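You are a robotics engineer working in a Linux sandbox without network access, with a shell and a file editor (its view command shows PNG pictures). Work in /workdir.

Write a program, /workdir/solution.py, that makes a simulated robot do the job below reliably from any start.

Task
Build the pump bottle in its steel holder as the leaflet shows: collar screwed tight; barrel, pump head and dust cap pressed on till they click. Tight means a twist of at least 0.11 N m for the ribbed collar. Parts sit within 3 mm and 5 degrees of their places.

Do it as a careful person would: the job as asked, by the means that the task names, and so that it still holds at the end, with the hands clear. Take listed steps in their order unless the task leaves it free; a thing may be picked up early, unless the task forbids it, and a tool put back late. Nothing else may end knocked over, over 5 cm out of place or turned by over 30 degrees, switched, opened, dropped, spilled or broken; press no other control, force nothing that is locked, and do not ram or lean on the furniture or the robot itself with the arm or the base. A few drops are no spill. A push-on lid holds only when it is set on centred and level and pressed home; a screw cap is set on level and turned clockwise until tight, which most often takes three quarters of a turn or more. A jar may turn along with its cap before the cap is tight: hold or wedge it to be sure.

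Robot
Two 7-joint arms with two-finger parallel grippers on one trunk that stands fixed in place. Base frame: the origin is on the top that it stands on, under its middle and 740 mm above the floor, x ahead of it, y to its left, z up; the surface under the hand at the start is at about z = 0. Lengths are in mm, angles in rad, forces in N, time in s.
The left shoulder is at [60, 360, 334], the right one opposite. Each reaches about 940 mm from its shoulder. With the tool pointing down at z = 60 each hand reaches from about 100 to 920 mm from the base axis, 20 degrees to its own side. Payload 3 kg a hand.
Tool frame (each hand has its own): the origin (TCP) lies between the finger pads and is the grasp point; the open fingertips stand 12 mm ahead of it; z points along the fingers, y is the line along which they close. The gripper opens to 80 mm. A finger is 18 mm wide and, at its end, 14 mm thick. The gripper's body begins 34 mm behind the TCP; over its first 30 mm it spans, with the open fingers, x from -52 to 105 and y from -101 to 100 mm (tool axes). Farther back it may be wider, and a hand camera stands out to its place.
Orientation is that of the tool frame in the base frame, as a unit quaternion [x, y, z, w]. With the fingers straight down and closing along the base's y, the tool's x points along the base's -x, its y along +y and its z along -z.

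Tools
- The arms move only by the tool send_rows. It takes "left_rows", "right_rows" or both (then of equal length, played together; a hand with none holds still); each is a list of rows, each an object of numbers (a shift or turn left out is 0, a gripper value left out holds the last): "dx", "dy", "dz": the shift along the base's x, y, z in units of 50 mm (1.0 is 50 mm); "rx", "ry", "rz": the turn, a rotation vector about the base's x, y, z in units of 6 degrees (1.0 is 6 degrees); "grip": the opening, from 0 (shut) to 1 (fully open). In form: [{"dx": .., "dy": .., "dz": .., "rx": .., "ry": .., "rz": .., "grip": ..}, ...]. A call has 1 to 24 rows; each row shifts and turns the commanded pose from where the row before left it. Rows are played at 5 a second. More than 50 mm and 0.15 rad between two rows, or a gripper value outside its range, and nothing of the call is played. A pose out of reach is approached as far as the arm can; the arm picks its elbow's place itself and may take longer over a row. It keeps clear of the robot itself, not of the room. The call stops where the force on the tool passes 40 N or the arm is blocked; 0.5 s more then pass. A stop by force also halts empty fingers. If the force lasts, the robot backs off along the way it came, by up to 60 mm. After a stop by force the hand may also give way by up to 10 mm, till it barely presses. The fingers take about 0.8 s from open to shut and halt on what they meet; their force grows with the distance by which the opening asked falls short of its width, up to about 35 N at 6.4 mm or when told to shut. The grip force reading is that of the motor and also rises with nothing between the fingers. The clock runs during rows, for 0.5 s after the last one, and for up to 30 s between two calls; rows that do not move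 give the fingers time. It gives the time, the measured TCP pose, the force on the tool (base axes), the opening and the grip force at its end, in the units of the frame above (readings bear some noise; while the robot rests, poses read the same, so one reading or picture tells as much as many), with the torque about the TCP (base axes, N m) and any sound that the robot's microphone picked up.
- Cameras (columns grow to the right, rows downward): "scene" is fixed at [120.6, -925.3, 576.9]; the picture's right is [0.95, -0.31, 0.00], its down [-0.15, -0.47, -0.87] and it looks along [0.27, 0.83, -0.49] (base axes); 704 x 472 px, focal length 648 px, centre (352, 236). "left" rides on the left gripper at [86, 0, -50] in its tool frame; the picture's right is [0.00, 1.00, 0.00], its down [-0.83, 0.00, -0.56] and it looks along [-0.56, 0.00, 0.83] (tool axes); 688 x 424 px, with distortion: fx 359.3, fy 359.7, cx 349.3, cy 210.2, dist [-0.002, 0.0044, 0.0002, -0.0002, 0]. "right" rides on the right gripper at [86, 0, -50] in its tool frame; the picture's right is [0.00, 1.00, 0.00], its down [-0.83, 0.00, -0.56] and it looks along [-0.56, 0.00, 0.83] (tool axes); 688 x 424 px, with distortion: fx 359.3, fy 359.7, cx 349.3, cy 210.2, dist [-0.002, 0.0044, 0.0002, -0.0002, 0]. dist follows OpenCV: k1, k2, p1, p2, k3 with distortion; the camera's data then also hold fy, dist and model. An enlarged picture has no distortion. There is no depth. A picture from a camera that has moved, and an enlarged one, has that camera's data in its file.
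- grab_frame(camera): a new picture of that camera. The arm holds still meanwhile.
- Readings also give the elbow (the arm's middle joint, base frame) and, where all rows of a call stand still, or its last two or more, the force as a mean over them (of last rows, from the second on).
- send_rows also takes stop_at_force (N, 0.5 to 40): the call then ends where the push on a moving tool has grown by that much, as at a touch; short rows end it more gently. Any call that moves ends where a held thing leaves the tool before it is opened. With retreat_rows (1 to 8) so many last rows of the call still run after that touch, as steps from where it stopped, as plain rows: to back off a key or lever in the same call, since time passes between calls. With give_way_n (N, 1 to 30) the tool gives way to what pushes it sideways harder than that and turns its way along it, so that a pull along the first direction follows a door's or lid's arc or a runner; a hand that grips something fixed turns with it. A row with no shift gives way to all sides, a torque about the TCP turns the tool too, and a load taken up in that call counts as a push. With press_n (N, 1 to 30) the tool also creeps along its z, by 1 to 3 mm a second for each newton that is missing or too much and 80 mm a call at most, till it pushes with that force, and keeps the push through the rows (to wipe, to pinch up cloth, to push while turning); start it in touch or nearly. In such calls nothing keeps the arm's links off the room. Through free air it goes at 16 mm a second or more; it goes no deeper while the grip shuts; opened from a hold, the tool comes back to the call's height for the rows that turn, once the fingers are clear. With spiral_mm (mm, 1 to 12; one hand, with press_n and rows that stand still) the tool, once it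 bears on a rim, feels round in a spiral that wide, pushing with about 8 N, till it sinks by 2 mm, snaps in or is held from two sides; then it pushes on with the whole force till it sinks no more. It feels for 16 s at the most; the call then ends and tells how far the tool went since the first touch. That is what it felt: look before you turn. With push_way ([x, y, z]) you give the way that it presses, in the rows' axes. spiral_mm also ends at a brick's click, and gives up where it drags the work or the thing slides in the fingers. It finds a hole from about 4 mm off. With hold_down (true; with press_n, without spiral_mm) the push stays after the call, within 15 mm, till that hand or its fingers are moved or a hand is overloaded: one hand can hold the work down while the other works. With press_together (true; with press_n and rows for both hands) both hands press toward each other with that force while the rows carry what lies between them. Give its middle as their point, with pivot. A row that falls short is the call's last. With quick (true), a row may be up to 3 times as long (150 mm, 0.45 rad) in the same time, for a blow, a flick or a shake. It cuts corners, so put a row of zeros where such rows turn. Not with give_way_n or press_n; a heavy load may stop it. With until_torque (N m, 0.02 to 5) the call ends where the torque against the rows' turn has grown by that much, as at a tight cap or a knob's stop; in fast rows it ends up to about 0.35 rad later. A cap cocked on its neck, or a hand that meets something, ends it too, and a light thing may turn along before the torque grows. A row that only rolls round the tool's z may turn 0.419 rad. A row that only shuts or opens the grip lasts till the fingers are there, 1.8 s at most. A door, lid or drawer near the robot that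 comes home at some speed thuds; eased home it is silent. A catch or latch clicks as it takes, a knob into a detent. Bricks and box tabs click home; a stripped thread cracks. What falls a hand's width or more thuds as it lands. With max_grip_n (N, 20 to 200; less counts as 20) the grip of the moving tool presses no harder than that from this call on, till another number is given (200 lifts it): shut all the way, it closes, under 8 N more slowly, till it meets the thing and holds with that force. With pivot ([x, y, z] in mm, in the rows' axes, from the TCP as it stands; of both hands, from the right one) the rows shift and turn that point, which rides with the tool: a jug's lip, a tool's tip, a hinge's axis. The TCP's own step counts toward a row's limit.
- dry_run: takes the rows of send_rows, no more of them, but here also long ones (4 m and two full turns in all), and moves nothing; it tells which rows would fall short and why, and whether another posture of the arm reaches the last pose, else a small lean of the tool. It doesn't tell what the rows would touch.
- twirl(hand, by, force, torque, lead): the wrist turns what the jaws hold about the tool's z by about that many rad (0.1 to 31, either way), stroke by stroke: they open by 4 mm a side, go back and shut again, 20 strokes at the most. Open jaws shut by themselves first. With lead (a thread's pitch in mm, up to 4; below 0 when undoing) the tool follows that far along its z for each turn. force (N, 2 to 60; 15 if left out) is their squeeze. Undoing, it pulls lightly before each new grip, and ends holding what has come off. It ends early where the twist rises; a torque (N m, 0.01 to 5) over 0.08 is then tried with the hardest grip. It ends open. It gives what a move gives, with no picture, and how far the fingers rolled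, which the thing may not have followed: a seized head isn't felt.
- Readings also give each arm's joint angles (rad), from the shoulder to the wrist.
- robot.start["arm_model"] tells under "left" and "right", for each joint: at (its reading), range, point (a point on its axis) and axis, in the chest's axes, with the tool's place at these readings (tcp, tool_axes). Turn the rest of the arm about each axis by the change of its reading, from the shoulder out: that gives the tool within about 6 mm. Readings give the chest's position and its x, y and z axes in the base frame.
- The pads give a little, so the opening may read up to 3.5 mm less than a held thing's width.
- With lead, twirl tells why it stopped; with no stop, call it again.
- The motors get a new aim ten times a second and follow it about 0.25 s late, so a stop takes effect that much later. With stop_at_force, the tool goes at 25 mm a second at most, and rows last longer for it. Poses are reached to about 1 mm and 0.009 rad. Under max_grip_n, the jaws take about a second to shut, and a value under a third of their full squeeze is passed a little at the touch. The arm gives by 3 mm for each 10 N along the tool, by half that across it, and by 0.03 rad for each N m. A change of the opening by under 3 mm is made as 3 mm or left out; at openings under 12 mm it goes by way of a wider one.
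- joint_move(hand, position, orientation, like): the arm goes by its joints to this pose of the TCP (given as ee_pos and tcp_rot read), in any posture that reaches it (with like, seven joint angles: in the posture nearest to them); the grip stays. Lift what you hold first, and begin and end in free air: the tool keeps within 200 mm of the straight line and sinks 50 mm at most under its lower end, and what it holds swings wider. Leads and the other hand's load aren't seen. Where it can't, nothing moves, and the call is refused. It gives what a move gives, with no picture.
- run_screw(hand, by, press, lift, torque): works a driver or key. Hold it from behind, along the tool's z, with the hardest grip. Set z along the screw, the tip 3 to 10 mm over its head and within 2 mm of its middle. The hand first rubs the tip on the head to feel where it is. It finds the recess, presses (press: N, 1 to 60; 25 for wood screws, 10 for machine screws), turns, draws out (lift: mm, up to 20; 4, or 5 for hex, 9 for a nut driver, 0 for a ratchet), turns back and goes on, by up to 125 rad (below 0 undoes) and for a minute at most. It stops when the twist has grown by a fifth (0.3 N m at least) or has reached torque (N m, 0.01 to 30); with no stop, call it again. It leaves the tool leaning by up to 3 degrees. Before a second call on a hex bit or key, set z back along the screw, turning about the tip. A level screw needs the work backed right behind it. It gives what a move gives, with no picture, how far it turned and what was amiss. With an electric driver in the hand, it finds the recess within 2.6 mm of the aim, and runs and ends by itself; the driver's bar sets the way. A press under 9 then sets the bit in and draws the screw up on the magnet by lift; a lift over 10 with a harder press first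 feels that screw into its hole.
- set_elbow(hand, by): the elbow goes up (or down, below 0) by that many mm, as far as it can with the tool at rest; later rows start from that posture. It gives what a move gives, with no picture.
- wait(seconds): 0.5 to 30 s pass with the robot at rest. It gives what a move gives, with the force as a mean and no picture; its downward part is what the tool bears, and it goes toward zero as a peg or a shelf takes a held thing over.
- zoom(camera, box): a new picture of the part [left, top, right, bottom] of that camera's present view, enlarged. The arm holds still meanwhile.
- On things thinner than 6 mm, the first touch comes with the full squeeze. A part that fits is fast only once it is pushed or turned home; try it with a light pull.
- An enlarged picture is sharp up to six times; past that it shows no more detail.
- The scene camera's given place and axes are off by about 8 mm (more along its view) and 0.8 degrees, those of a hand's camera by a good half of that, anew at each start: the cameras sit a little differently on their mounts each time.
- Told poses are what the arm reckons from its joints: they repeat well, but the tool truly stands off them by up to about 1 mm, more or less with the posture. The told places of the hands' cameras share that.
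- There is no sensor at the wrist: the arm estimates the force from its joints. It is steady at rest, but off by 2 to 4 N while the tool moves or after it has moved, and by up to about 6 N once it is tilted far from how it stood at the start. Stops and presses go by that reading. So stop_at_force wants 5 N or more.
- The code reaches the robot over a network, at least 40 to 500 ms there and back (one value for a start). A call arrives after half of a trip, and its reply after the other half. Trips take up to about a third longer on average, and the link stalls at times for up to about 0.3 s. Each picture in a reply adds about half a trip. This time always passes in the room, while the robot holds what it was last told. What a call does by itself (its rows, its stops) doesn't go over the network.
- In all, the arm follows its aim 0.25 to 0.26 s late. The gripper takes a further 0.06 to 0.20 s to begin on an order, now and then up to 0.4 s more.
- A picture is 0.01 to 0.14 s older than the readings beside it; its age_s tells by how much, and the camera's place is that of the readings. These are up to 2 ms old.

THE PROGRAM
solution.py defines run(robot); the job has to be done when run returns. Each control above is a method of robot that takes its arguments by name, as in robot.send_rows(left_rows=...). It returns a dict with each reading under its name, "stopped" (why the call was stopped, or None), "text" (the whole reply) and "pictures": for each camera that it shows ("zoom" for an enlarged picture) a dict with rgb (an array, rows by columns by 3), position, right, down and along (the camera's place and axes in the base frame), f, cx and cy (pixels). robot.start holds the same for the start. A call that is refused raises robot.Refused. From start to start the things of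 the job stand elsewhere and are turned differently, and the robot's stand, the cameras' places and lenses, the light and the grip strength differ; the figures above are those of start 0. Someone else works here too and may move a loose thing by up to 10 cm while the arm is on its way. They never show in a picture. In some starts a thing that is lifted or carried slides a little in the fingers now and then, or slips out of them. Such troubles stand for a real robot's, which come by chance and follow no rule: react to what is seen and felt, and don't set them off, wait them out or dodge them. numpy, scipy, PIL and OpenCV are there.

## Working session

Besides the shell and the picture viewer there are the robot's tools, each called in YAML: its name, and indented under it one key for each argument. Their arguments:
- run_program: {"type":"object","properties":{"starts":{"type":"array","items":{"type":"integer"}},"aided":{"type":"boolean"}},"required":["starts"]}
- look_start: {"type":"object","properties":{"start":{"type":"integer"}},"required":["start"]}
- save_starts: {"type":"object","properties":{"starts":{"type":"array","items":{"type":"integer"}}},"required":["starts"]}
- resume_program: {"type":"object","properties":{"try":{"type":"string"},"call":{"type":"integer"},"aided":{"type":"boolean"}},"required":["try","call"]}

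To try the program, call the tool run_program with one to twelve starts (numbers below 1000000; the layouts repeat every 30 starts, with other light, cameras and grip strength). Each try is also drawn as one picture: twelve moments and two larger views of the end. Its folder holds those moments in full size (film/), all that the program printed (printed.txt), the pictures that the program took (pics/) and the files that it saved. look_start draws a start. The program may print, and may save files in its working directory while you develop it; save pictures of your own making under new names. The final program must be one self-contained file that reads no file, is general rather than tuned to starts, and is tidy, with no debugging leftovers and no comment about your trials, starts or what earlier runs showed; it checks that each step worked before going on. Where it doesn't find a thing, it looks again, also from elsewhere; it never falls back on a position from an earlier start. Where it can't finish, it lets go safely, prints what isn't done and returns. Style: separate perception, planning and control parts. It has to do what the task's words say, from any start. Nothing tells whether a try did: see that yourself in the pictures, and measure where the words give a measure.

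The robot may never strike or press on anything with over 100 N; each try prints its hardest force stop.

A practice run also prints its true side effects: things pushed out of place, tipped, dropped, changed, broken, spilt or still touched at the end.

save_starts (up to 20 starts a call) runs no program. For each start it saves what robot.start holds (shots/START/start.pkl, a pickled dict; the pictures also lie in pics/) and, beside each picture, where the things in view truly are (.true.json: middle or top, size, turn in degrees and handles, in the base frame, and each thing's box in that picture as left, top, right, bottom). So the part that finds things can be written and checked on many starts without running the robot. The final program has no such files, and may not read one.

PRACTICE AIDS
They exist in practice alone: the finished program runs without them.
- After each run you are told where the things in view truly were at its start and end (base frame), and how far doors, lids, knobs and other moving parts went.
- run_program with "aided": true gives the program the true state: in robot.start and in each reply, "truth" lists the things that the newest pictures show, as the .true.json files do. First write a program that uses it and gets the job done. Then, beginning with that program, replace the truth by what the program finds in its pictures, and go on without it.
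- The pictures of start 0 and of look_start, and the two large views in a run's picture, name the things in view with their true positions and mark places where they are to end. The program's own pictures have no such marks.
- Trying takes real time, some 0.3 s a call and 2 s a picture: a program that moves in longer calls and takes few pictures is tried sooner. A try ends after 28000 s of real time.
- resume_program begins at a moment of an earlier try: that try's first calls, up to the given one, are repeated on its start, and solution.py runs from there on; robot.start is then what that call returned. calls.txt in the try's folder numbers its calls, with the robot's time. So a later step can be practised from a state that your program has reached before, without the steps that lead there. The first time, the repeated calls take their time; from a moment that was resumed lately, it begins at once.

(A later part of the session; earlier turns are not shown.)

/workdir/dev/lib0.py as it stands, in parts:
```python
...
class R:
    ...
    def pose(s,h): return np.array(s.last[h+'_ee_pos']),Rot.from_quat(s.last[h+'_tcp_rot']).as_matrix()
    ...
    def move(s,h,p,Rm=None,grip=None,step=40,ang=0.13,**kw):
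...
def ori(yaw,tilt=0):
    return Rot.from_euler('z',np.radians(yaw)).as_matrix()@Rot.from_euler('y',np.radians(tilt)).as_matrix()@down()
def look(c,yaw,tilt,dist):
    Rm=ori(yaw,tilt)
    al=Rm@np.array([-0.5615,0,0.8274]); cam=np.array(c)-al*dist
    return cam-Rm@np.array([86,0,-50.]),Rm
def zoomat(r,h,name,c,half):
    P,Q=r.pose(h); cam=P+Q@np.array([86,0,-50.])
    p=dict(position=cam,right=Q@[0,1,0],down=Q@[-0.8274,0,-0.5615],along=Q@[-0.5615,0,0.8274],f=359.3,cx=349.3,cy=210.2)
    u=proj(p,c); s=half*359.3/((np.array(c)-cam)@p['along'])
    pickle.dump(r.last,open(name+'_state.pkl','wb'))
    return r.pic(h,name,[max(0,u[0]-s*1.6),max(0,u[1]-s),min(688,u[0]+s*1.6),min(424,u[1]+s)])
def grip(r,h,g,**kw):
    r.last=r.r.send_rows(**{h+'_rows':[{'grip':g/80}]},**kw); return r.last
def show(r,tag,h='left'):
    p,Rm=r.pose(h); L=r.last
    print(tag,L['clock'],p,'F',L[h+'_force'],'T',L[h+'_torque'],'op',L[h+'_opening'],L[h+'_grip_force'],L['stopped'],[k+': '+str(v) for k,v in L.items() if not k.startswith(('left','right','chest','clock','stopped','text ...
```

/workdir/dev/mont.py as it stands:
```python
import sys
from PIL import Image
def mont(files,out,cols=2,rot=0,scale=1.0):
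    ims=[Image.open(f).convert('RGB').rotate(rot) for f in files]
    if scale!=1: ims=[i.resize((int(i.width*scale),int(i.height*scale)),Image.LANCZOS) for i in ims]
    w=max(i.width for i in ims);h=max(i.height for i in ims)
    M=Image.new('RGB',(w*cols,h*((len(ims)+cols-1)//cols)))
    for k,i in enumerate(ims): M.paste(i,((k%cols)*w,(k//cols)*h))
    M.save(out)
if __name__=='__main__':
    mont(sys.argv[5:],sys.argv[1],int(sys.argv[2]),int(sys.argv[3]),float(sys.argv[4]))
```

View /tmp/a.png

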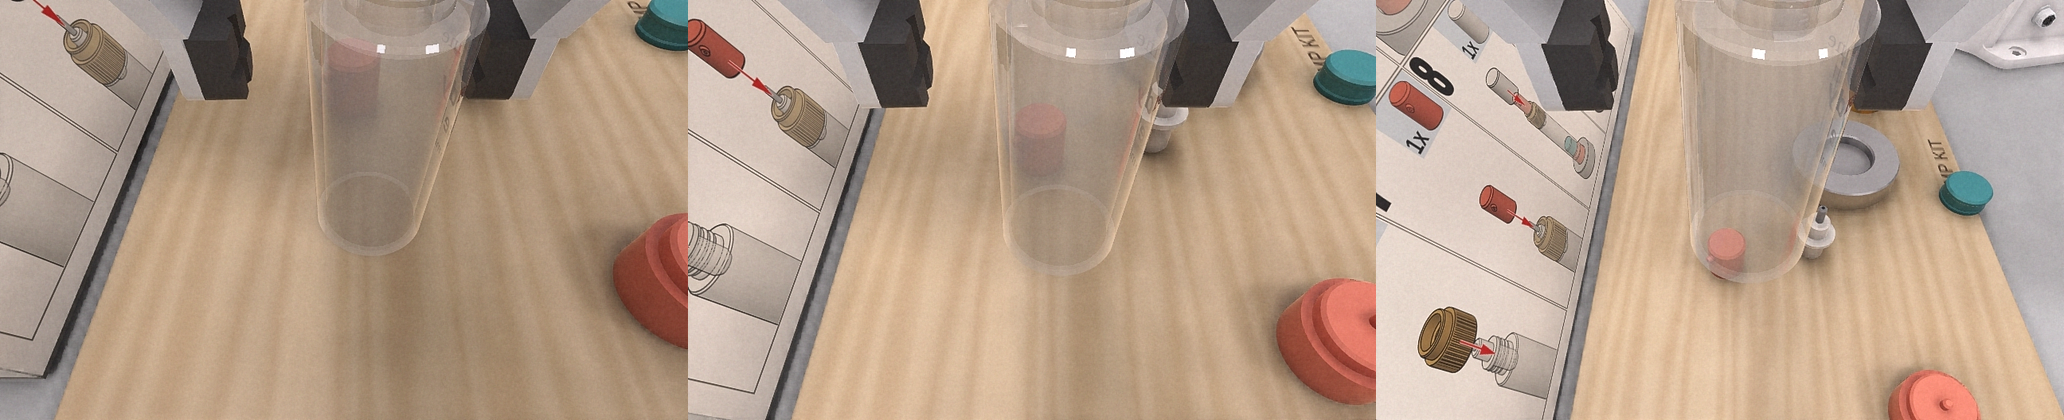

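```bash
cd /workdir; cat >> dev/lib0.py <<'E'
def tru(r,name,cam='left'):
    o=r.r.grab_frame(camera=cam)
    for t in o['truth']:
        if name in t['name']: return t
E
sed -i "s/'pictures','truth'))/'pictures','truth','arm_model'))/" dev/lib0.py
cat dev/lib0.py > solution.py; cat >> solution.py <<'E'
def run(robot):
    r=R(robot)
    P,Q=r.pose('left')
    t=tru(r,'barrel'); print(t)
    # close look from right camera
    grip(r,'left',56)
    t=tru(r,'barrel'); print(t)
    r.move('left',[330,-20,380],ori(-90))
    tgt=np.array([322,-20,376])
    for k,(yaw,tilt,d) in enumerate([(90,-56,170),(90,-85,160),(90,-40,160)]):
        p,Rm=look(tgt,yaw,tilt,d); r.move('right',p,Rm)
        zoomat(r,'right','s%d'%k,tgt+[-12,0,0],20)
    r.move('right',[450,-500,350],ori(0))
    r.move('left',[338,30,200]); r.move('left',[338,30,90]); r.move('left',[338,30,77.8],step=5)
    for i in range(3):
        r.move('left',[338,30,77.8],ori(-90+20*(i+1))); show(r,'twist'); print(tru(r,'barrel'))
    r.move('left',[338,30,200]);print(tru(r,'barrel'))
E
```

```text
(no output)
```

resume_program:
  try: "007_start22"
  call: 71
  aided: true

```text
start 22: the program ran to its end; ended at 137 s after 22 calls; force stops 0; side effects: pump barrel is still touched; picture: runs/009_start22/film.png
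truly, at the start (base frame, mm): steel bottle holder middle [247.0, -120.0, 18.0], turned -90.0 degrees; bottle foot middle [227.0, 64.0, 24.0], turned 114.0 degrees; piston middle [162.0, -91.0, 16.0], turned 65.0 degrees; pump middle [279.0, -45.0, 32.0], turned -55.0 degrees; frosted barrel middle [337.0, 30.0, 54.0], turned -90.0 degrees; ribbed collar middle [214.0, -208.0, 21.0], turned 121.0 degrees; pump head middle [337.0, -33.0, 22.0], turned 131.0 degrees; dust cap middle [270.0, -318.0, 27.0], turned -117.0 degrees; pump bottle leaflet middle [529.0, -120.0, 133.0], turned -90.0 degrees; pump kit board middle [287.0, -120.0, 12.0], turned -90.0 degrees
truly, at the end (base frame, mm): steel bottle holder middle [247.0, -120.0, 18.0], turned -90.0 degrees; bottle foot middle [228.0, 64.0, 24.0], turned 114.0 degrees; piston middle [161.0, -91.0, 16.0], turned 65.0 degrees; pump middle [279.0, -45.0, 32.0], turned -56.0 degrees; frosted barrel middle [334.0, 24.0, 176.0], turned -30.0 degrees; ribbed collar middle [214.0, -208.0, 21.0], turned 121.0 degrees; pump head middle [337.0, -33.0, 22.0], turned 131.0 degrees; dust cap middle [270.0, -318.0, 27.0], turned -117.0 degrees; pump kit board middle [287.0, -120.0, 12.0], turned -90.0 degrees; pump bottle leaflet middle [529.0, -120.0, 133.0], turned -90.0 degrees
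{'name': 'frosted barrel', 'centre': [336.0, 30.0, 54.0], 'size': [40.0, 40.0, 90.0], 'yaw': -90.0, 'tilt': 0, 'foot_top_z': [9.0, 99.0]}
{'name': 'frosted barrel', 'centre': [329.0, 30.0, 55.0], 'size': [40.0, 40.0, 90.0], 'yaw': -90.0, 'tilt': 1, 'foot_top_z': [9.0, 100.0]}
twist 131.7 [338.4  30.2  77.5] F [-1.6, -1.6, 0.2] T [0.0, -0.11, 0.02] op 55.8 0.1 None []
{'name': 'frosted barrel', 'centre': [331.0, 28.0, 54.0], 'size': [40.0, 40.0, 90.0], 'yaw': -70.0, 'tilt': 1, 'foot_top_z': [9.0, 100.0]}
twist 133.3 [338.   29.8  77.9] F [-0.8, -0.3, -1.7] T [0.11, -0.13, 0.11] op 55.8 0.1 None []
{'name': 'frosted barrel', 'centre': [332.0, 25.0, 55.0], 'size': [40.0, 40.0, 90.0], 'yaw': -50.0, 'tilt': 1, 'foot_top_z': [9.0, 100.0]}
twist 134.8 [337.5  30.   77.9] F [0.3, 0.9, 0.2] T [-0.2, 0.08, 0.08] op 55.8 0.1 None []
{'name': 'frosted barrel', 'centre': [334.0, 24.0, 55.0], 'size': [40.0, 40.0, 90.0], 'yaw': -30.0, 'tilt': 1, 'foot_top_z': [9.0, 100.0]}
{'name': 'frosted barrel', 'centre': [334.0, 24.0, 176.0], 'size': [40.0, 40.0, 90.0], 'yaw': -30.0, 'tilt': 1, 'foot_top_z': [131.0, 222.0]}
```

```bash
cd /workdir; cd $(ls -d runs/* | tail -1); cat printed.txt | cut -c1-250; python3 /workdir/dev/mont.py /tmp/a.png 3 180 1 s0.png s1.png s2.png
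```

```text
{'name': 'frosted barrel', 'centre': [336.0, 30.0, 54.0], 'size': [40.0, 40.0, 90.0], 'yaw': -90.0, 'tilt': 0, 'foot_top_z': [9.0, 99.0]}
{'name': 'frosted barrel', 'centre': [329.0, 30.0, 55.0], 'size': [40.0, 40.0, 90.0], 'yaw': -90.0, 'tilt': 1, 'foot_top_z': [9.0, 100.0]}
twist 131.7 [338.4  30.2  77.5] F [-1.6, -1.6, 0.2] T [0.0, -0.11, 0.02] op 55.8 0.1 None []
{'name': 'frosted barrel', 'centre': [331.0, 28.0, 54.0], 'size': [40.0, 40.0, 90.0], 'yaw': -70.0, 'tilt': 1, 'foot_top_z': [9.0, 100.0]}
twist 133.3 [338.   29.8  77.9] F [-0.8, -0.3, -1.7] T [0.11, -0.13, 0.11] op 55.8 0.1 None []
{'name': 'frosted barrel', 'centre': [332.0, 25.0, 55.0], 'size': [40.0, 40.0, 90.0], 'yaw': -50.0, 'tilt': 1, 'foot_top_z': [9.0, 100.0]}
twist 134.8 [337.5  30.   77.9] F [0.3, 0.9, 0.2] T [-0.2, 0.08, 0.08] op 55.8 0.1 None []
{'name': 'frosted barrel', 'centre': [334.0, 24.0, 55.0], 'size': [40.0, 40.0, 90.0], 'yaw': -30.0, 'tilt': 1, 'foot_top_z': [9.0, 100.0]}
{'name': 'frosted barrel', 'centre': [334.0, 24.0, 176.0], 'size': [40.0, 40.0, 90.0], 'yaw': -30.0, 'tilt': 1, 'foot_top_z': [131.0, 222.0]}
```

View /tmp/a.png

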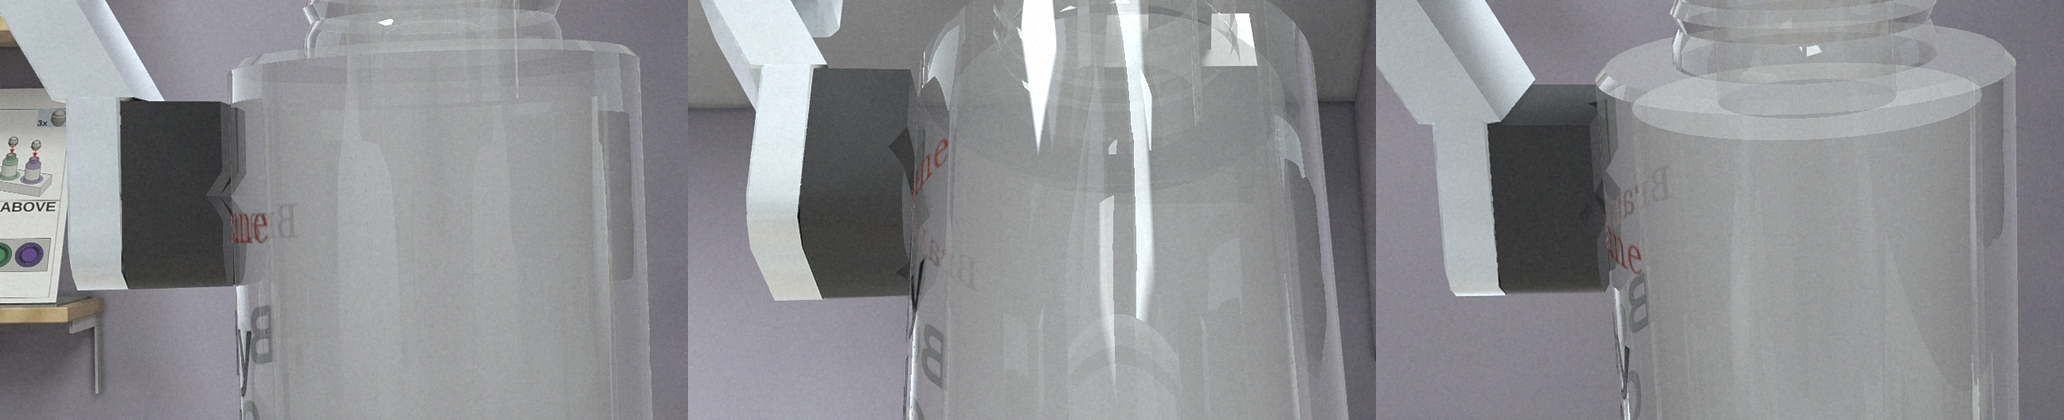

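```bash
cd /workdir; cat dev/lib0.py > solution.py; cat >> solution.py <<'E'
def run(robot):
    r=R(robot)
    r.move('right',[450,-500,350])
    T={t['name']:t for t in robot.start['truth']}
    t=T['frosted barrel']; c=np.array(t['centre'])
    r.move('left',[c[0],c[1],200],ori(0),grip=0.7)
    for yaw,z,f in [(0,78,200),(-15,78,200),(-30,78,200),(-45,78,200),(-60,78,200),(-75,78,200),(-90,84,200),(-90,88,200),(-90,78,20),(-90,72,200),(-90,78,200),(-100,78,200),(-110,78,200),(-120,78,200)]:
        r.move('left',[c[0],c[1],z+3],ori(yaw),step=20); r.move('left',[c[0],c[1],z])
        grip(r,'left',0,max_grip_n=f); op=r.last['left_opening'],r.last['left_grip_force']
        r.move('left',[c[0],c[1],z+40]); r.move('left',[c[0],c[1],z+3]);r.move('left',[c[0],c[1],z+0.3])
        a=tru(r,'barrel'); grip(r,'left',56); b=tru(r,'barrel')
        d=np.linalg.norm(np.array(a['centre'])-b['centre'])
        print(yaw,z,f,op,b['centre'],b['yaw'],b['tilt'],'STUCK' if d>3 else '')
        if d>3:
            p,_=r.pose('left')
            for k in range(3):
                r.move('left',p-[0,0,3*(k+1)],step=1,stop_at_force=15); show(r,'push')
            grip(r,'left',66); e=tru(r,'barrel'); print('after',e['centre'])
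            if np.linalg.norm(np.array(e['centre'])-b['centre'])>3: return
        c=np.array(b['centre'])
E
```

```text
(no output)
```

run_program:
  starts: [22,7]
  aided: true

```text
start 22: the program ran to its end; ended at 20 s after 16 calls; force stops 0; side effects: pump barrel is still touched; picture: runs/010_start22/film.png
truly, at the start (base frame, mm): steel bottle holder middle [247.0, -120.0, 18.0], turned -90.0 degrees; bottle foot middle [227.0, 64.0, 24.0], turned 114.0 degrees; piston middle [162.0, -91.0, 16.0], turned 65.0 degrees; pump middle [279.0, -45.0, 32.0], turned -55.0 degrees; frosted barrel middle [337.0, 30.0, 54.0], turned -90.0 degrees; ribbed collar middle [214.0, -208.0, 21.0], turned 121.0 degrees; pump head middle [337.0, -33.0, 22.0], turned 131.0 degrees; dust cap middle [270.0, -318.0, 27.0], turned -117.0 degrees; pump bottle leaflet middle [529.0, -120.0, 133.0], turned -90.0 degrees; pump kit board middle [287.0, -120.0, 12.0], turned -90.0 degrees
truly, at the end (base frame, mm): steel bottle holder middle [247.0, -120.0, 18.0], turned -90.0 degrees; bottle foot middle [227.0, 64.0, 24.0], turned 114.0 degrees; piston middle [162.0, -91.0, 16.0], turned 65.0 degrees; pump middle [279.0, -45.0, 32.0], turned -55.0 degrees; frosted barrel middle [337.0, 19.0, 55.0], turned -90.0 degrees; ribbed collar middle [214.0, -208.0, 21.0], turned 121.0 degrees; pump head middle [337.0, -33.0, 22.0], turned 131.0 degrees; dust cap middle [270.0, -318.0, 27.0], turned -117.0 degrees; pump kit board middle [287.0, -120.0, 12.0], turned -90.0 degrees; pump bottle leaflet middle [529.0, -120.0, 133.0], turned -90.0 degrees
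0 78 200 (39.8, 31.4) [337.0, 23.0, 55.0] -90.0 1 STUCK
push 13.9 [337.4  29.   77.7] F [-1.8, -0.3, 4.4] T [-0.1, -0.24, 0.23] op 55.8 0.1 None []
STOP stopped in row 6 (left hand): the force on the tool changed by as much as was asked; the commanded pose now lies on the row's line, as far along as the tool got
push 15.9 [337.6  29.2  77.5] F [-2.1, -0.5, 2.6] T [-0.12, -0.29, 0.16] op 55.8 0.1 stopped in row 6 (left hand): the force on the tool changed by as much as was asked; the commanded pose now lies on the row's line, as far along as the tool got []
STOP stopped in row 9 (left hand): the force on the tool changed by as much as was asked; the commanded pose now lies on the row's line, as far along as the tool got
push 18.5 [337.5  28.9  77.5] F [-0.5, -0.3, 0.7] T [-0.16, -0.2, 0.16] op 55.8 0.0 stopped in row 9 (left hand): the force on the tool changed by as much as was asked; the commanded pose now lies on the row's line, as far along as the tool got []
after [337.0, 19.0, 55.0]

start 7: the program ran to its end; ended at 19 s after 16 calls; force stops 0; side effects: pump barrel is still touched; picture: runs/010_start7/film.png
truly, at the start (base frame, mm): steel bottle holder middle [289.0, -202.0, 18.0], turned 112.0 degrees; bottle foot middle [373.0, -100.0, 24.0], turned 7.0 degrees; piston middle [435.0, 114.0, 7.0], turned -125.0 degrees; pump middle [350.0, -363.0, 32.0], turned -169.0 degrees; frosted barrel middle [437.0, -70.0, 54.0], turned -90.0 degrees; ribbed collar middle [311.0, -422.0, 21.0], turned 63.0 degrees; pump head middle [461.0, -266.0, 22.0], turned 81.0 degrees; dust cap middle [289.0, -310.0, 27.0], turned 19.0 degrees; pump bottle leaflet middle [629.0, -220.0, 133.0], turned -90.0 degrees; pump kit board middle [387.0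, -220.0, 12.0], turned -90.0 degrees
truly, at the end (base frame, mm): steel bottle holder middle [289.0, -202.0, 18.0], turned 112.0 degrees; bottle foot middle [373.0, -100.0, 24.0], turned 7.0 degrees; piston middle [435.0, 114.0, 7.0], turned -125.0 degrees; pump middle [350.0, -363.0, 32.0], turned -169.0 degrees; frosted barrel middle [439.0, -85.0, 54.0], turned -90.0 degrees; ribbed collar middle [311.0, -422.0, 21.0], turned 63.0 degrees; pump head middle [461.0, -266.0, 22.0], turned 81.0 degrees; dust cap middle [289.0, -310.0, 27.0], turned 19.0 degrees; pump kit board middle [387.0, -220.0, 12.0], turned -90.0 degrees; pump bottle leaflet middle [629.0, -220.0, 133.0], turned -90.0 degrees
0 78 200 (39.7, 32.1) [438.0, -77.0, 55.0] -90.0 2 STUCK
push 13.0 [437.4 -70.2  77.7] F [-0.4, 1.5, 2.9] T [-0.26, 0.01, 0.09] op 55.8 0.0 None []
push 15.0 [437.8 -71.7  77.4] F [-2.7, 1.2, 15.2] T [-0.62, 0.13, 0.02] op 55.8 0.1 None []
STOP stopped in row 10 (left hand): the force on the tool changed by as much as was asked; the commanded pose now lies on the row's line, as far along as the tool got
push 18.0 [438.4 -72.6  76.9] F [0.8, 1.0, 0.5] T [-0.2, 0.05, 0.03] op 55.8 0.9 stopped in row 10 (left hand): the force on the tool changed by as much as was asked; the commanded pose now lies on the row's line, as far along as the tool got []
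after [439.0, -85.0, 54.0]
```

```bash
cd /workdir; for d in $(ls -d runs/* | tail -2); do echo $d; cat $d/printed.txt | cut -c1-250; done
```

```text
runs/010_start22
0 78 200 (39.8, 31.4) [337.0, 23.0, 55.0] -90.0 1 STUCK
push 13.9 [337.4  29.   77.7] F [-1.8, -0.3, 4.4] T [-0.1, -0.24, 0.23] op 55.8 0.1 None []
STOP stopped in row 6 (left hand): the force on the tool changed by as much as was asked; the commanded pose now lies on the row's line, as far along as the tool got
push 15.9 [337.6  29.2  77.5] F [-2.1, -0.5, 2.6] T [-0.12, -0.29, 0.16] op 55.8 0.1 stopped in row 6 (left hand): the force on the tool changed by as much as was asked; the commanded pose now lies on the row's line, as far along as the tool got []
STOP stopped in row 9 (left hand): the force on the tool changed by as much as was asked; the commanded pose now lies on the row's line, as far along as the tool got
push 18.5 [337.5  28.9  77.5] F [-0.5, -0.3, 0.7] T [-0.16, -0.2, 0.16] op 55.8 0.0 stopped in row 9 (left hand): the force on the tool changed by as much as was asked; the commanded pose now lies on the row's line, as far along as the tool got []
after [337.0, 19.0, 55.0]
runs/010_start7
0 78 200 (39.7, 32.1) [438.0, -77.0, 55.0] -90.0 2 STUCK
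push 13.0 [437.4 -70.2  77.7] F [-0.4, 1.5, 2.9] T [-0.26, 0.01, 0.09] op 55.8 0.0 None []
push 15.0 [437.8 -71.7  77.4] F [-2.7, 1.2, 15.2] T [-0.62, 0.13, 0.02] op 55.8 0.1 None []
STOP stopped in row 10 (left hand): the force on the tool changed by as much as was asked; the commanded pose now lies on the row's line, as far along as the tool got
push 18.0 [438.4 -72.6  76.9] F [0.8, 1.0, 0.5] T [-0.2, 0.05, 0.03] op 55.8 0.9 stopped in row 10 (left hand): the force on the tool changed by as much as was asked; the commanded pose now lies on the row's line, as far along as the tool got []
after [439.0, -85.0, 54.0]
```

```bash
cd /workdir; cat dev/lib0.py > solution.py; cat >> solution.py <<'E'
import os,re
def run(robot):
    r=R(robot)
    print(os.getcwd())
    T={t['name']:t for t in robot.start['truth']}
    t=T['frosted barrel']; c=np.array(t['centre'])
    r.move('right',[450,-500,350])
    r.move('left',[c[0],c[1],200],ori(0),grip=0.7)
    trials=[(70,200),(84,200),(90,200),(78,20),(100,200),(74,200),(94,200)]
    k=int(abs(robot.start['pictures']['scene']['position'][0]*10))%len(trials)
    for z,f in trials[k:]+trials[:k]:
      for yaw in (0,-35):
        r.move('left',[c[0],c[1],z+3],ori(yaw),step=20); r.move('left',[c[0],c[1],z])
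        grip(r,'left',0,max_grip_n=f); op=r.last['left_opening'],r.last['left_grip_force']
        r.move('left',[c[0],c[1],z+40]); r.move('left',[c[0],c[1],z+3]);r.move('left',[c[0],c[1],z+0.3])
        a=tru(r,'barrel'); grip(r,'left',56); b=tru(r,'barrel')
        d=np.linalg.norm(np.array(a['centre'])-b['centre'])
        print(yaw,z,f,op,b['centre'],b['yaw'],b['tilt'],'STUCK' if d>3 else '')
        if d>3: return
        c=np.array(b['centre'])
E
```

```text
(no output)
```

run_program:
  starts: [22,52,82,112,142,172]
  aided: true

```text
start 22: the program ran to its end; ended at 125 s after 128 calls; force stops 0; side effects: none; picture: runs/011_start22/film.png
truly, at the start (base frame, mm): steel bottle holder middle [247.0, -120.0, 18.0], turned -90.0 degrees; bottle foot middle [227.0, 64.0, 24.0], turned 114.0 degrees; piston middle [162.0, -91.0, 16.0], turned 65.0 degrees; pump middle [279.0, -45.0, 32.0], turned -55.0 degrees; frosted barrel middle [337.0, 30.0, 54.0], turned -90.0 degrees; ribbed collar middle [214.0, -208.0, 21.0], turned 121.0 degrees; pump head middle [337.0, -33.0, 22.0], turned 131.0 degrees; dust cap middle [270.0, -318.0, 27.0], turned -117.0 degrees; pump bottle leaflet middle [529.0, -120.0, 133.0], turned -90.0 degrees; pump kit board middle [287.0, -120.0, 12.0], turned -90.0 degrees
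truly, at the end (base frame, mm): steel bottle holder middle [247.0, -120.0, 18.0], turned -90.0 degrees; bottle foot middle [227.0, 64.0, 24.0], turned 114.0 degrees; piston middle [162.0, -91.0, 16.0], turned 65.0 degrees; pump middle [279.0, -45.0, 32.0], turned -55.0 degrees; frosted barrel middle [339.0, 33.0, 54.0], turned -91.0 degrees; ribbed collar middle [214.0, -208.0, 21.0], turned 121.0 degrees; pump head middle [337.0, -33.0, 22.0], turned 131.0 degrees; dust cap middle [270.0, -318.0, 27.0], turned -117.0 degrees; pump kit board middle [287.0, -120.0, 12.0], turned -90.0 degrees; pump bottle leaflet middle [529.0, -120.0, 133.0], turned -90.0 degrees
/workdir/runs/011_start22
0 94 200 (39.1, 31.5) [336.0, 30.0, 54.0] -90.0 0 
-35 94 200 (38.8, 30.7) [336.0, 30.0, 54.0] -90.0 0 
0 70 200 (40.1, 31.3) [338.0, 30.0, 54.0] -90.0 0 
-35 70 200 (39.4, 30.8) [338.0, 30.0, 54.0] -91.0 0 
0 84 200 (39.4, 31.1) [339.0, 30.0, 54.0] -91.0 0 
-35 84 200 (38.8, 31.1) [339.0, 31.0, 54.0] -91.0 0 
0 90 200 (39.1, 30.4) [339.0, 31.0, 54.0] -91.0 0 
-35 90 200 (38.8, 30.7) [339.0, 31.0, 54.0] -91.0 0 
0 78 20 (40.1, 18.6) [339.0, 32.0, 54.0] -91.0 0 
-35 78 20 (39.1, 18.8) [339.0, 32.0, 54.0] -91.0 0 
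0 100 200 (24.5, 31.4) [339.0, 32.0, 54.0] -91.0 0 
-35 100 200 (24.1, 31.3) [339.0, 32.0, 54.0] -91.0 0 
0 74 200 (40.1, 30.9) [339.0, 32.0, 54.0] -91.0 0 
-35 74 200 (39.4, 30.6) [339.0, 33.0, 54.0] -91.0 0

start 52: the program ran to its end; ended at 133 s after 128 calls; force stops 0; side effects: none; picture: runs/011_start52/film.png
truly, at the start (base frame, mm): steel bottle holder middle [247.0, -120.0, 18.0], turned -90.0 degrees; bottle foot middle [227.0, 64.0, 24.0], turned 114.0 degrees; piston middle [162.0, -91.0, 16.0], turned 65.0 degrees; pump middle [279.0, -45.0, 32.0], turned -55.0 degrees; frosted barrel middle [337.0, 30.0, 54.0], turned -90.0 degrees; ribbed collar middle [214.0, -208.0, 21.0], turned 121.0 degrees; pump head middle [337.0, -33.0, 22.0], turned 131.0 degrees; dust cap middle [270.0, -318.0, 27.0], turned -117.0 degrees; pump bottle leaflet middle [529.0, -120.0, 133.0], turned -90.0 degrees; pump kit board middle [287.0, -120.0, 12.0], turned -90.0 degrees
truly, at the end (base frame, mm): steel bottle holder middle [247.0, -120.0, 18.0], turned -90.0 degrees; bottle foot middle [227.0, 64.0, 24.0], turned 114.0 degrees; piston middle [162.0, -91.0, 16.0], turned 65.0 degrees; pump middle [279.0, -45.0, 32.0], turned -55.0 degrees; frosted barrel middle [338.0, 31.0, 54.0], turned -91.0 degrees; ribbed collar middle [214.0, -208.0, 21.0], turned 121.0 degrees; pump head middle [337.0, -33.0, 22.0], turned 131.0 degrees; dust cap middle [270.0, -318.0, 27.0], turned -117.0 degrees; pump kit board middle [287.0, -120.0, 12.0], turned -90.0 degrees; pump bottle leaflet middle [529.0, -120.0, 133.0], turned -90.0 degrees
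/workdir/runs/011_start52
0 100 200 (24.2, 35.8) [337.0, 31.0, 54.0] -90.0 0 
-35 100 200 (24.2, 35.2) [337.0, 32.0, 54.0] -90.0 0 
0 74 200 (40.0, 34.9) [337.0, 32.0, 54.0] -90.0 0 
-35 74 200 (39.4, 35.0) [337.0, 32.0, 54.0] -90.0 0 
0 94 200 (39.1, 34.8) [337.0, 32.0, 54.0] -90.0 0 
-35 94 200 (38.8, 35.0) [337.0, 30.0, 54.0] -90.0 0 
0 70 200 (40.0, 35.2) [337.0, 30.0, 54.0] -90.0 0 
-35 70 200 (39.4, 34.9) [337.0, 30.0, 54.0] -91.0 0 
0 84 200 (39.4, 34.8) [337.0, 30.0, 54.0] -91.0 0 
-35 84 200 (38.8, 34.8) [337.0, 30.0, 54.0] -91.0 0 
0 90 200 (39.1, 34.5) [338.0, 31.0, 54.0] -91.0 0 
-35 90 200 (38.8, 35.0) [338.0, 30.0, 54.0] -91.0 0 
0 78 20 (40.0, 17.4) [338.0, 30.0, 54.0] -91.0 0 
-35 78 20 (39.4, 17.6) [338.0, 31.0, 54.0] -91.0 0

start 82: the program ran to its end; ended at 108 s after 128 calls; force stops 2, the hardest at 110 N; side effects: none; picture: runs/011_start82/film.png
truly, at the start (base frame, mm): steel bottle holder middle [247.0, -120.0, 18.0], turned -90.0 degrees; bottle foot middle [227.0, 64.0, 24.0], turned 114.0 degrees; piston middle [162.0, -91.0, 16.0], turned 65.0 degrees; pump middle [279.0, -45.0, 32.0], turned -55.0 degrees; frosted barrel middle [337.0, 30.0, 54.0], turned -90.0 degrees; ribbed collar middle [214.0, -208.0, 21.0], turned 121.0 degrees; pump head middle [337.0, -33.0, 22.0], turned 131.0 degrees; dust cap middle [270.0, -318.0, 27.0], turned -117.0 degrees; pump bottle leaflet middle [529.0, -120.0, 133.0], turned -90.0 degrees; pump kit board middle [287.0, -120.0, 12.0], turned -90.0 degrees
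truly, at the end (base frame, mm): steel bottle holder middle [247.0, -120.0, 18.0], turned -90.0 degrees; bottle foot middle [227.0, 64.0, 24.0], turned 114.0 degrees; piston middle [162.0, -91.0, 16.0], turned 65.0 degrees; pump middle [279.0, -45.0, 32.0], turned -55.0 degrees; frosted barrel middle [343.0, 28.0, 54.0], turned -91.0 degrees; ribbed collar middle [214.0, -208.0, 21.0], turned 121.0 degrees; pump head middle [337.0, -33.0, 22.0], turned 131.0 degrees; dust cap middle [270.0, -318.0, 27.0], turned -117.0 degrees; pump kit board middle [287.0, -120.0, 12.0], turned -90.0 degrees; pump bottle leaflet middle [529.0, -120.0, 133.0], turned -90.0 degrees
/workdir/runs/011_start82
0 100 200 (24.5, 30.5) [338.0, 30.0, 54.0] -90.0 0 
-35 100 200 (24.3, 30.5) [339.0, 30.0, 54.0] -90.0 0 
0 74 200 (40.0, 31.0) [340.0, 30.0, 54.0] -90.0 0 
-35 74 200 (39.3, 30.7) [340.0, 30.0, 54.0] -90.0 0 
0 94 200 (39.1, 31.4) [340.0, 30.0, 54.0] -90.0 0 
-35 94 200 (38.8, 30.8) [340.0, 29.0, 54.0] -90.0 0 
0 70 200 (40.0, 31.2) [341.0, 29.0, 54.0] -90.0 0 
-35 70 200 (39.3, 31.4) [341.0, 28.0, 54.0] -91.0 0 
0 84 200 (39.4, 30.7) [342.0, 30.0, 54.0] -91.0 0 
-35 84 200 (38.8, 30.3) [343.0, 30.0, 54.0] -90.0 0 
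0 90 200 (39.3, 31.8) [343.0, 30.0, 54.0] -90.0 0 
-35 90 200 (38.8, 30.6) [343.0, 28.0, 54.0] -91.0 0 
0 78 20 (40.0, 19.2) [344.0, 28.0, 54.0] -91.0 0 
STOP stopped in row 2 (left hand): the held thing left the tool; the commanded pose is now the measured one
STOP stopped in row 1 (left hand): the force on the tool passed its limit at 110 N (the readings are from after the stop); the commanded pose is now the measured one
STOP stopped in row 1 (left hand): the force on the tool passed its limit at 55 N (the readings are from after the stop); the commanded pose is now the measured one
-35 78 20 (39.3, 18.6) [343.0, 28.0, 54.0] -91.0 0

start 112: the program ran to its end; ended at 138 s after 110 calls; force stops 0; side effects: none; picture: runs/011_start112/film.png
truly, at the start (base frame, mm): steel bottle holder middle [247.0, -120.0, 18.0], turned -90.0 degrees; bottle foot middle [227.0, 64.0, 24.0], turned 114.0 degrees; piston middle [162.0, -91.0, 16.0], turned 65.0 degrees; pump middle [279.0, -45.0, 32.0], turned -55.0 degrees; frosted barrel middle [337.0, 30.0, 54.0], turned -90.0 degrees; ribbed collar middle [214.0, -208.0, 21.0], turned 121.0 degrees; pump head middle [337.0, -33.0, 22.0], turned 131.0 degrees; dust cap middle [270.0, -318.0, 27.0], turned -117.0 degrees; pump bottle leaflet middle [529.0, -120.0, 133.0], turned -90.0 degrees; pump kit board middle [287.0, -120.0, 12.0], turned -90.0 degrees
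truly, at the end (base frame, mm): steel bottle holder middle [247.0, -120.0, 18.0], turned -90.0 degrees; bottle foot middle [227.0, 64.0, 24.0], turned 114.0 degrees; piston middle [162.0, -91.0, 16.0], turned 65.0 degrees; pump middle [279.0, -45.0, 32.0], turned -55.0 degrees; frosted barrel middle [338.0, 32.0, 54.0], turned -97.0 degrees; ribbed collar middle [214.0, -208.0, 21.0], turned 121.0 degrees; pump head middle [337.0, -33.0, 22.0], turned 131.0 degrees; dust cap middle [270.0, -318.0, 27.0], turned -117.0 degrees; pump kit board middle [287.0, -120.0, 12.0], turned -90.0 degrees; pump bottle leaflet middle [529.0, -120.0, 133.0], turned -90.0 degrees
/workdir/runs/011_start112
0 100 200 (24.3, 43.8) [338.0, 30.0, 54.0] -90.0 0 
-35 100 200 (23.9, 44.5) [340.0, 30.0, 54.0] -90.0 0 
0 74 200 (39.9, 43.6) [339.0, 30.0, 54.0] -90.0 0 
-35 74 200 (39.1, 44.2) [339.0, 30.0, 54.0] -91.0 0 
0 94 200 (38.8, 44.2) [338.0, 30.0, 54.0] -91.0 0 
-35 94 200 (38.4, 44.1) [338.0, 31.0, 54.0] -91.0 0 
0 70 200 (39.9, 43.7) [339.0, 31.0, 54.0] -91.0 0 
-35 70 200 (39.1, 43.6) [340.0, 32.0, 54.0] -91.0 0 
0 84 200 (39.1, 44.4) [339.0, 32.0, 54.0] -97.0 0 
-35 84 200 (39.1, 43.8) [340.0, 32.0, 54.0] -97.0 0 
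0 90 200 (38.8, 43.5) [340.0, 34.0, 54.0] -97.0 0 
-35 90 200 (38.8, 43.6) [338.0, 32.0, 54.0] -97.0 0 STUCK

start 142: the program ran to its end; ended at 111 s after 119 calls; force stops 0; side effects: pump barrel is still touched; picture: runs/011_start142/film.png
truly, at the start (base frame, mm): steel bottle holder middle [247.0, -120.0, 18.0], turned -90.0 degrees; bottle foot middle [227.0, 64.0, 24.0], turned 114.0 degrees; piston middle [162.0, -91.0, 16.0], turned 65.0 degrees; pump middle [279.0, -45.0, 32.0], turned -55.0 degrees; frosted barrel middle [337.0, 30.0, 54.0], turned -90.0 degrees; ribbed collar middle [214.0, -208.0, 21.0], turned 121.0 degrees; pump head middle [337.0, -33.0, 22.0], turned 131.0 degrees; dust cap middle [270.0, -318.0, 27.0], turned -117.0 degrees; pump bottle leaflet middle [529.0, -120.0, 133.0], turned -90.0 degrees
truly, at the end (base frame, mm): steel bottle holder middle [247.0, -120.0, 18.0], turned -90.0 degrees; bottle foot middle [227.0, 64.0, 24.0], turned 114.0 degrees; piston middle [162.0, -91.0, 16.0], turned 65.0 degrees; pump middle [279.0, -45.0, 32.0], turned -55.0 degrees; frosted barrel middle [340.0, 23.0, 54.0], turned -91.0 degrees; ribbed collar middle [214.0, -208.0, 21.0], turned 121.0 degrees; pump head middle [337.0, -33.0, 22.0], turned 131.0 degrees; dust cap middle [270.0, -318.0, 27.0], turned -117.0 degrees; pump kit board middle [287.0, -120.0, 12.0], turned -90.0 degrees; pump bottle leaflet middle [529.0, -120.0, 133.0], turned -90.0 degrees
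/workdir/runs/011_start142
0 100 200 (24.4, 34.4) [338.0, 30.0, 54.0] -90.0 0 
-35 100 200 (24.2, 33.4) [338.0, 30.0, 54.0] -90.0 0 
0 74 200 (40.0, 34.5) [338.0, 30.0, 54.0] -90.0 0 
-35 74 200 (39.2, 33.6) [338.0, 30.0, 54.0] -90.0 0 
0 94 200 (39.0, 34.0) [337.0, 30.0, 54.0] -90.0 0 
-35 94 200 (38.6, 33.4) [338.0, 29.0, 54.0] -90.0 0 
0 70 200 (40.0, 34.3) [339.0, 30.0, 54.0] -90.0 0 
-35 70 200 (39.2, 34.1) [339.0, 30.0, 54.0] -91.0 0 
0 84 200 (39.4, 33.8) [339.0, 30.0, 54.0] -91.0 0 
-35 84 200 (38.8, 33.6) [339.0, 31.0, 54.0] -91.0 0 
0 90 200 (39.2, 33.4) [340.0, 30.0, 54.0] -91.0 0 
-35 90 200 (38.8, 34.2) [340.0, 30.0, 54.0] -91.0 0 
0 78 20 (40.0, 20.0) [340.0, 23.0, 54.0] -91.0 1 STUCK

start 172: the program ran to its end; ended at 126 s after 128 calls; force stops 0; side effects: none; picture: runs/011_start172/film.png
truly, at the start (base frame, mm): steel bottle holder middle [247.0, -120.0, 18.0], turned -90.0 degrees; bottle foot middle [227.0, 64.0, 24.0], turned 114.0 degrees; piston middle [162.0, -91.0, 16.0], turned 65.0 degrees; pump middle [279.0, -45.0, 32.0], turned -55.0 degrees; frosted barrel middle [337.0, 30.0, 54.0], turned -90.0 degrees; ribbed collar middle [214.0, -208.0, 21.0], turned 121.0 degrees; pump head middle [337.0, -33.0, 22.0], turned 131.0 degrees; dust cap middle [270.0, -318.0, 27.0], turned -117.0 degrees; pump bottle leaflet middle [529.0, -120.0, 133.0], turned -90.0 degrees
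truly, at the end (base frame, mm): steel bottle holder middle [247.0, -120.0, 18.0], turned -90.0 degrees; bottle foot middle [227.0, 64.0, 24.0], turned 114.0 degrees; piston middle [162.0, -91.0, 16.0], turned 65.0 degrees; pump middle [279.0, -45.0, 32.0], turned -55.0 degrees; frosted barrel middle [341.0, 30.0, 54.0], turned -91.0 degrees; ribbed collar middle [214.0, -208.0, 21.0], turned 121.0 degrees; pump head middle [370.0, -95.0, 22.0], turned 133.0 degrees; dust cap middle [270.0, -318.0, 27.0], turned -117.0 degrees; pump kit board middle [287.0, -120.0, 12.0], turned -90.0 degrees; pump bottle leaflet middle [529.0, -120.0, 133.0], turned -90.0 degrees
/workdir/runs/011_start172
0 90 200 (39.0, 42.0) [338.0, 30.0, 54.0] -90.0 0 
-35 90 200 (38.7, 41.7) [338.0, 29.0, 54.0] -90.0 0 
0 78 20 (40.0, 17.2) [339.0, 29.0, 54.0] -90.0 0 
-35 78 20 (39.4, 17.1) [340.0, 29.0, 54.0] -90.0 0 
0 100 200 (24.2, 42.2) [340.0, 30.0, 54.0] -90.0 0 
-35 100 200 (24.1, 42.0) [340.0, 30.0, 54.0] -90.0 0 
0 74 200 (40.0, 41.7) [340.0, 30.0, 54.0] -90.0 0 
-35 74 200 (39.3, 41.6) [340.0, 30.0, 54.0] -90.0 0 
0 94 200 (39.0, 42.0) [339.0, 31.0, 54.0] -90.0 0 
-35 94 200 (38.5, 41.3) [340.0, 31.0, 54.0] -90.0 0 
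0 70 200 (40.0, 42.0) [340.0, 31.0, 54.0] -90.0 0 
-35 70 200 (39.2, 42.1) [341.0, 30.0, 54.0] -91.0 0 
0 84 200 (39.3, 41.5) [341.0, 30.0, 54.0] -91.0 0 
-35 84 200 (38.8, 42.0) [341.0, 30.0, 54.0] -91.0 0
```

```bash
cd /workdir; cat dev/lib0.py > solution.py; cat >> solution.py <<'E'
def run(robot):
    r=R(robot)
    T={t['name']:t for t in robot.start['truth']}
    r.move('right',[450,-550,380])
    for n,z,w,yaw in [('pump head',36,24,0),('ribbed collar',26,40,-45),('dust cap',42,40,-45)]:
        c=np.array(T[n]['centre']); nm=n.split()[-1]
        r.move('left',[c[0],c[1],200],ori(yaw),grip=(w+16)/80); 
        r.move('left',[c[0],c[1],z+40]); r.move('left',[c[0],c[1],z],stop_at_force=10)
        grip(r,'left',0); show(r,n)
        r.move('left',[c[0],c[1],200]); r.move('left',[330,-20,380],ori(0)); show(r,'up')
        zoomat(r,'left',nm+'_hand',[330,-20,380-z+c[2]],55 if nm=='barrel' else 35)
        r.move('left',[330,-20,380],ori(-90))
        tgt=np.array([330,-20,380-z+c[2]])
        for k,(tilt,d) in enumerate([(-56,190),(-100,170)]):
            p,Rm=look(tgt,90,tilt,d); r.move('right',p,Rm)
            zoomat(r,'right',nm+'_%d'%k,tgt,55 if nm=='barrel' else 30)
        r.move('right',[400,-550,380],ori(90,-56))
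        r.move('left',[c[0],c[1],200],ori(yaw)); r.move('left',[c[0],c[1],z+30]); r.move('left',[c[0],c[1],z],stop_at_force=10); show(r,'down')
        grip(r,'left',w+16); r.move('left',[c[0],c[1],200])
E
```

```text
(no output)
```

run_program:
  starts: [5]
  aided: true

```text
start 5: the program ran to its end; ended at 106 s after 55 calls; force stops 0; side effects: none; picture: runs/012_start5/film.png
truly, at the start (base frame, mm): steel bottle holder middle [278.0, -15.0, 18.0], turned -180.0 degrees; bottle foot middle [249.0, -168.0, 24.0], turned 82.0 degrees; piston middle [171.0, -23.0, 16.0], turned 6.0 degrees; pump middle [317.0, -278.0, 32.0], turned -85.0 degrees; frosted barrel middle [334.0, -138.0, 29.0], turned -56.0 degrees; ribbed collar middle [187.0, -119.0, 21.0], turned -89.0 degrees; pump head middle [379.0, 12.0, 22.0], turned 74.0 degrees; dust cap middle [379.0, -267.0, 27.0], turned 140.0 degrees; pump bottle leaflet middle [529.0, -70.0, 133.0], turned -90.0 degrees
truly, at the end (base frame, mm): steel bottle holder middle [278.0, -15.0, 18.0], turned -180.0 degrees; bottle foot middle [249.0, -168.0, 24.0], turned 82.0 degrees; piston middle [171.0, -23.0, 16.0], turned 6.0 degrees; pump middle [317.0, -278.0, 32.0], turned -85.0 degrees; frosted barrel middle [331.0, -140.0, 29.0], turned -146.0 degrees; ribbed collar middle [188.0, -120.0, 21.0], turned -89.0 degrees; pump head middle [347.0, 91.0, 22.0], turned 88.0 degrees; dust cap middle [380.0, -267.0, 27.0], turned 143.0 degrees; pump bottle leaflet middle [529.0, -70.0, 133.0], turned -90.0 degrees; pump kit board middle [287.0, -70.0, 12.0], turned -90.0 degrees
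pump head 10.1 [378.5  11.8  35.4] F [-0.4, 1.3, -0.6] T [-0.15, -0.13, 0.0] op 0.0 30.5 None []
up 13.8 [329.9 -20.2 379.9] F [1.1, 0.5, -0.7] T [-0.01, 0.14, -0.11] op 0.0 30.0 None []
down 35.0 [379.6  11.7  35.7] F [1.4, -0.2, -0.3] T [-0.01, 0.17, 0.07] op 0.0 30.1 None []
ribbed collar 46.2 [ 186.8 -118.2   25.5] F [0.0, 0.5, -0.3] T [0.0, 0.03, 0.03] op 39.4 38.8 None []
up 50.1 [329.2 -19.3 380.9] F [0.7, -0.3, -1.3] T [-0.04, 0.06, -0.13] op 39.4 38.5 None []
down 69.5 [ 187.3 -119.6   26.6] F [0.4, -0.2, -0.5] T [0.06, 0.04, -0.02] op 39.4 38.7 None []
dust cap 80.1 [ 379.2 -265.6   41.1] F [-0.3, -0.2, 0.2] T [0.03, -0.03, 0.08] op 39.1 39.5 None []
up 83.9 [330.2 -20.1 379.3] F [0.3, 0.0, -2.6] T [0.04, 0.0, -0.07] op 39.1 38.5 None []
down 103.7 [ 378.9 -266.5   41.7] F [-1.0, -0.4, 0.8] T [0.04, -0.06, 0.18] op 39.1 38.1 None []
```

```bash
cd /workdir; cd $(ls -d runs/* | tail -1); pwd; python3 /workdir/dev/mont.py /tmp/b.png 3 180 1 {head,collar,cap}_{0,1,hand}.png
```

```text
/workdir/runs/012_start5
```

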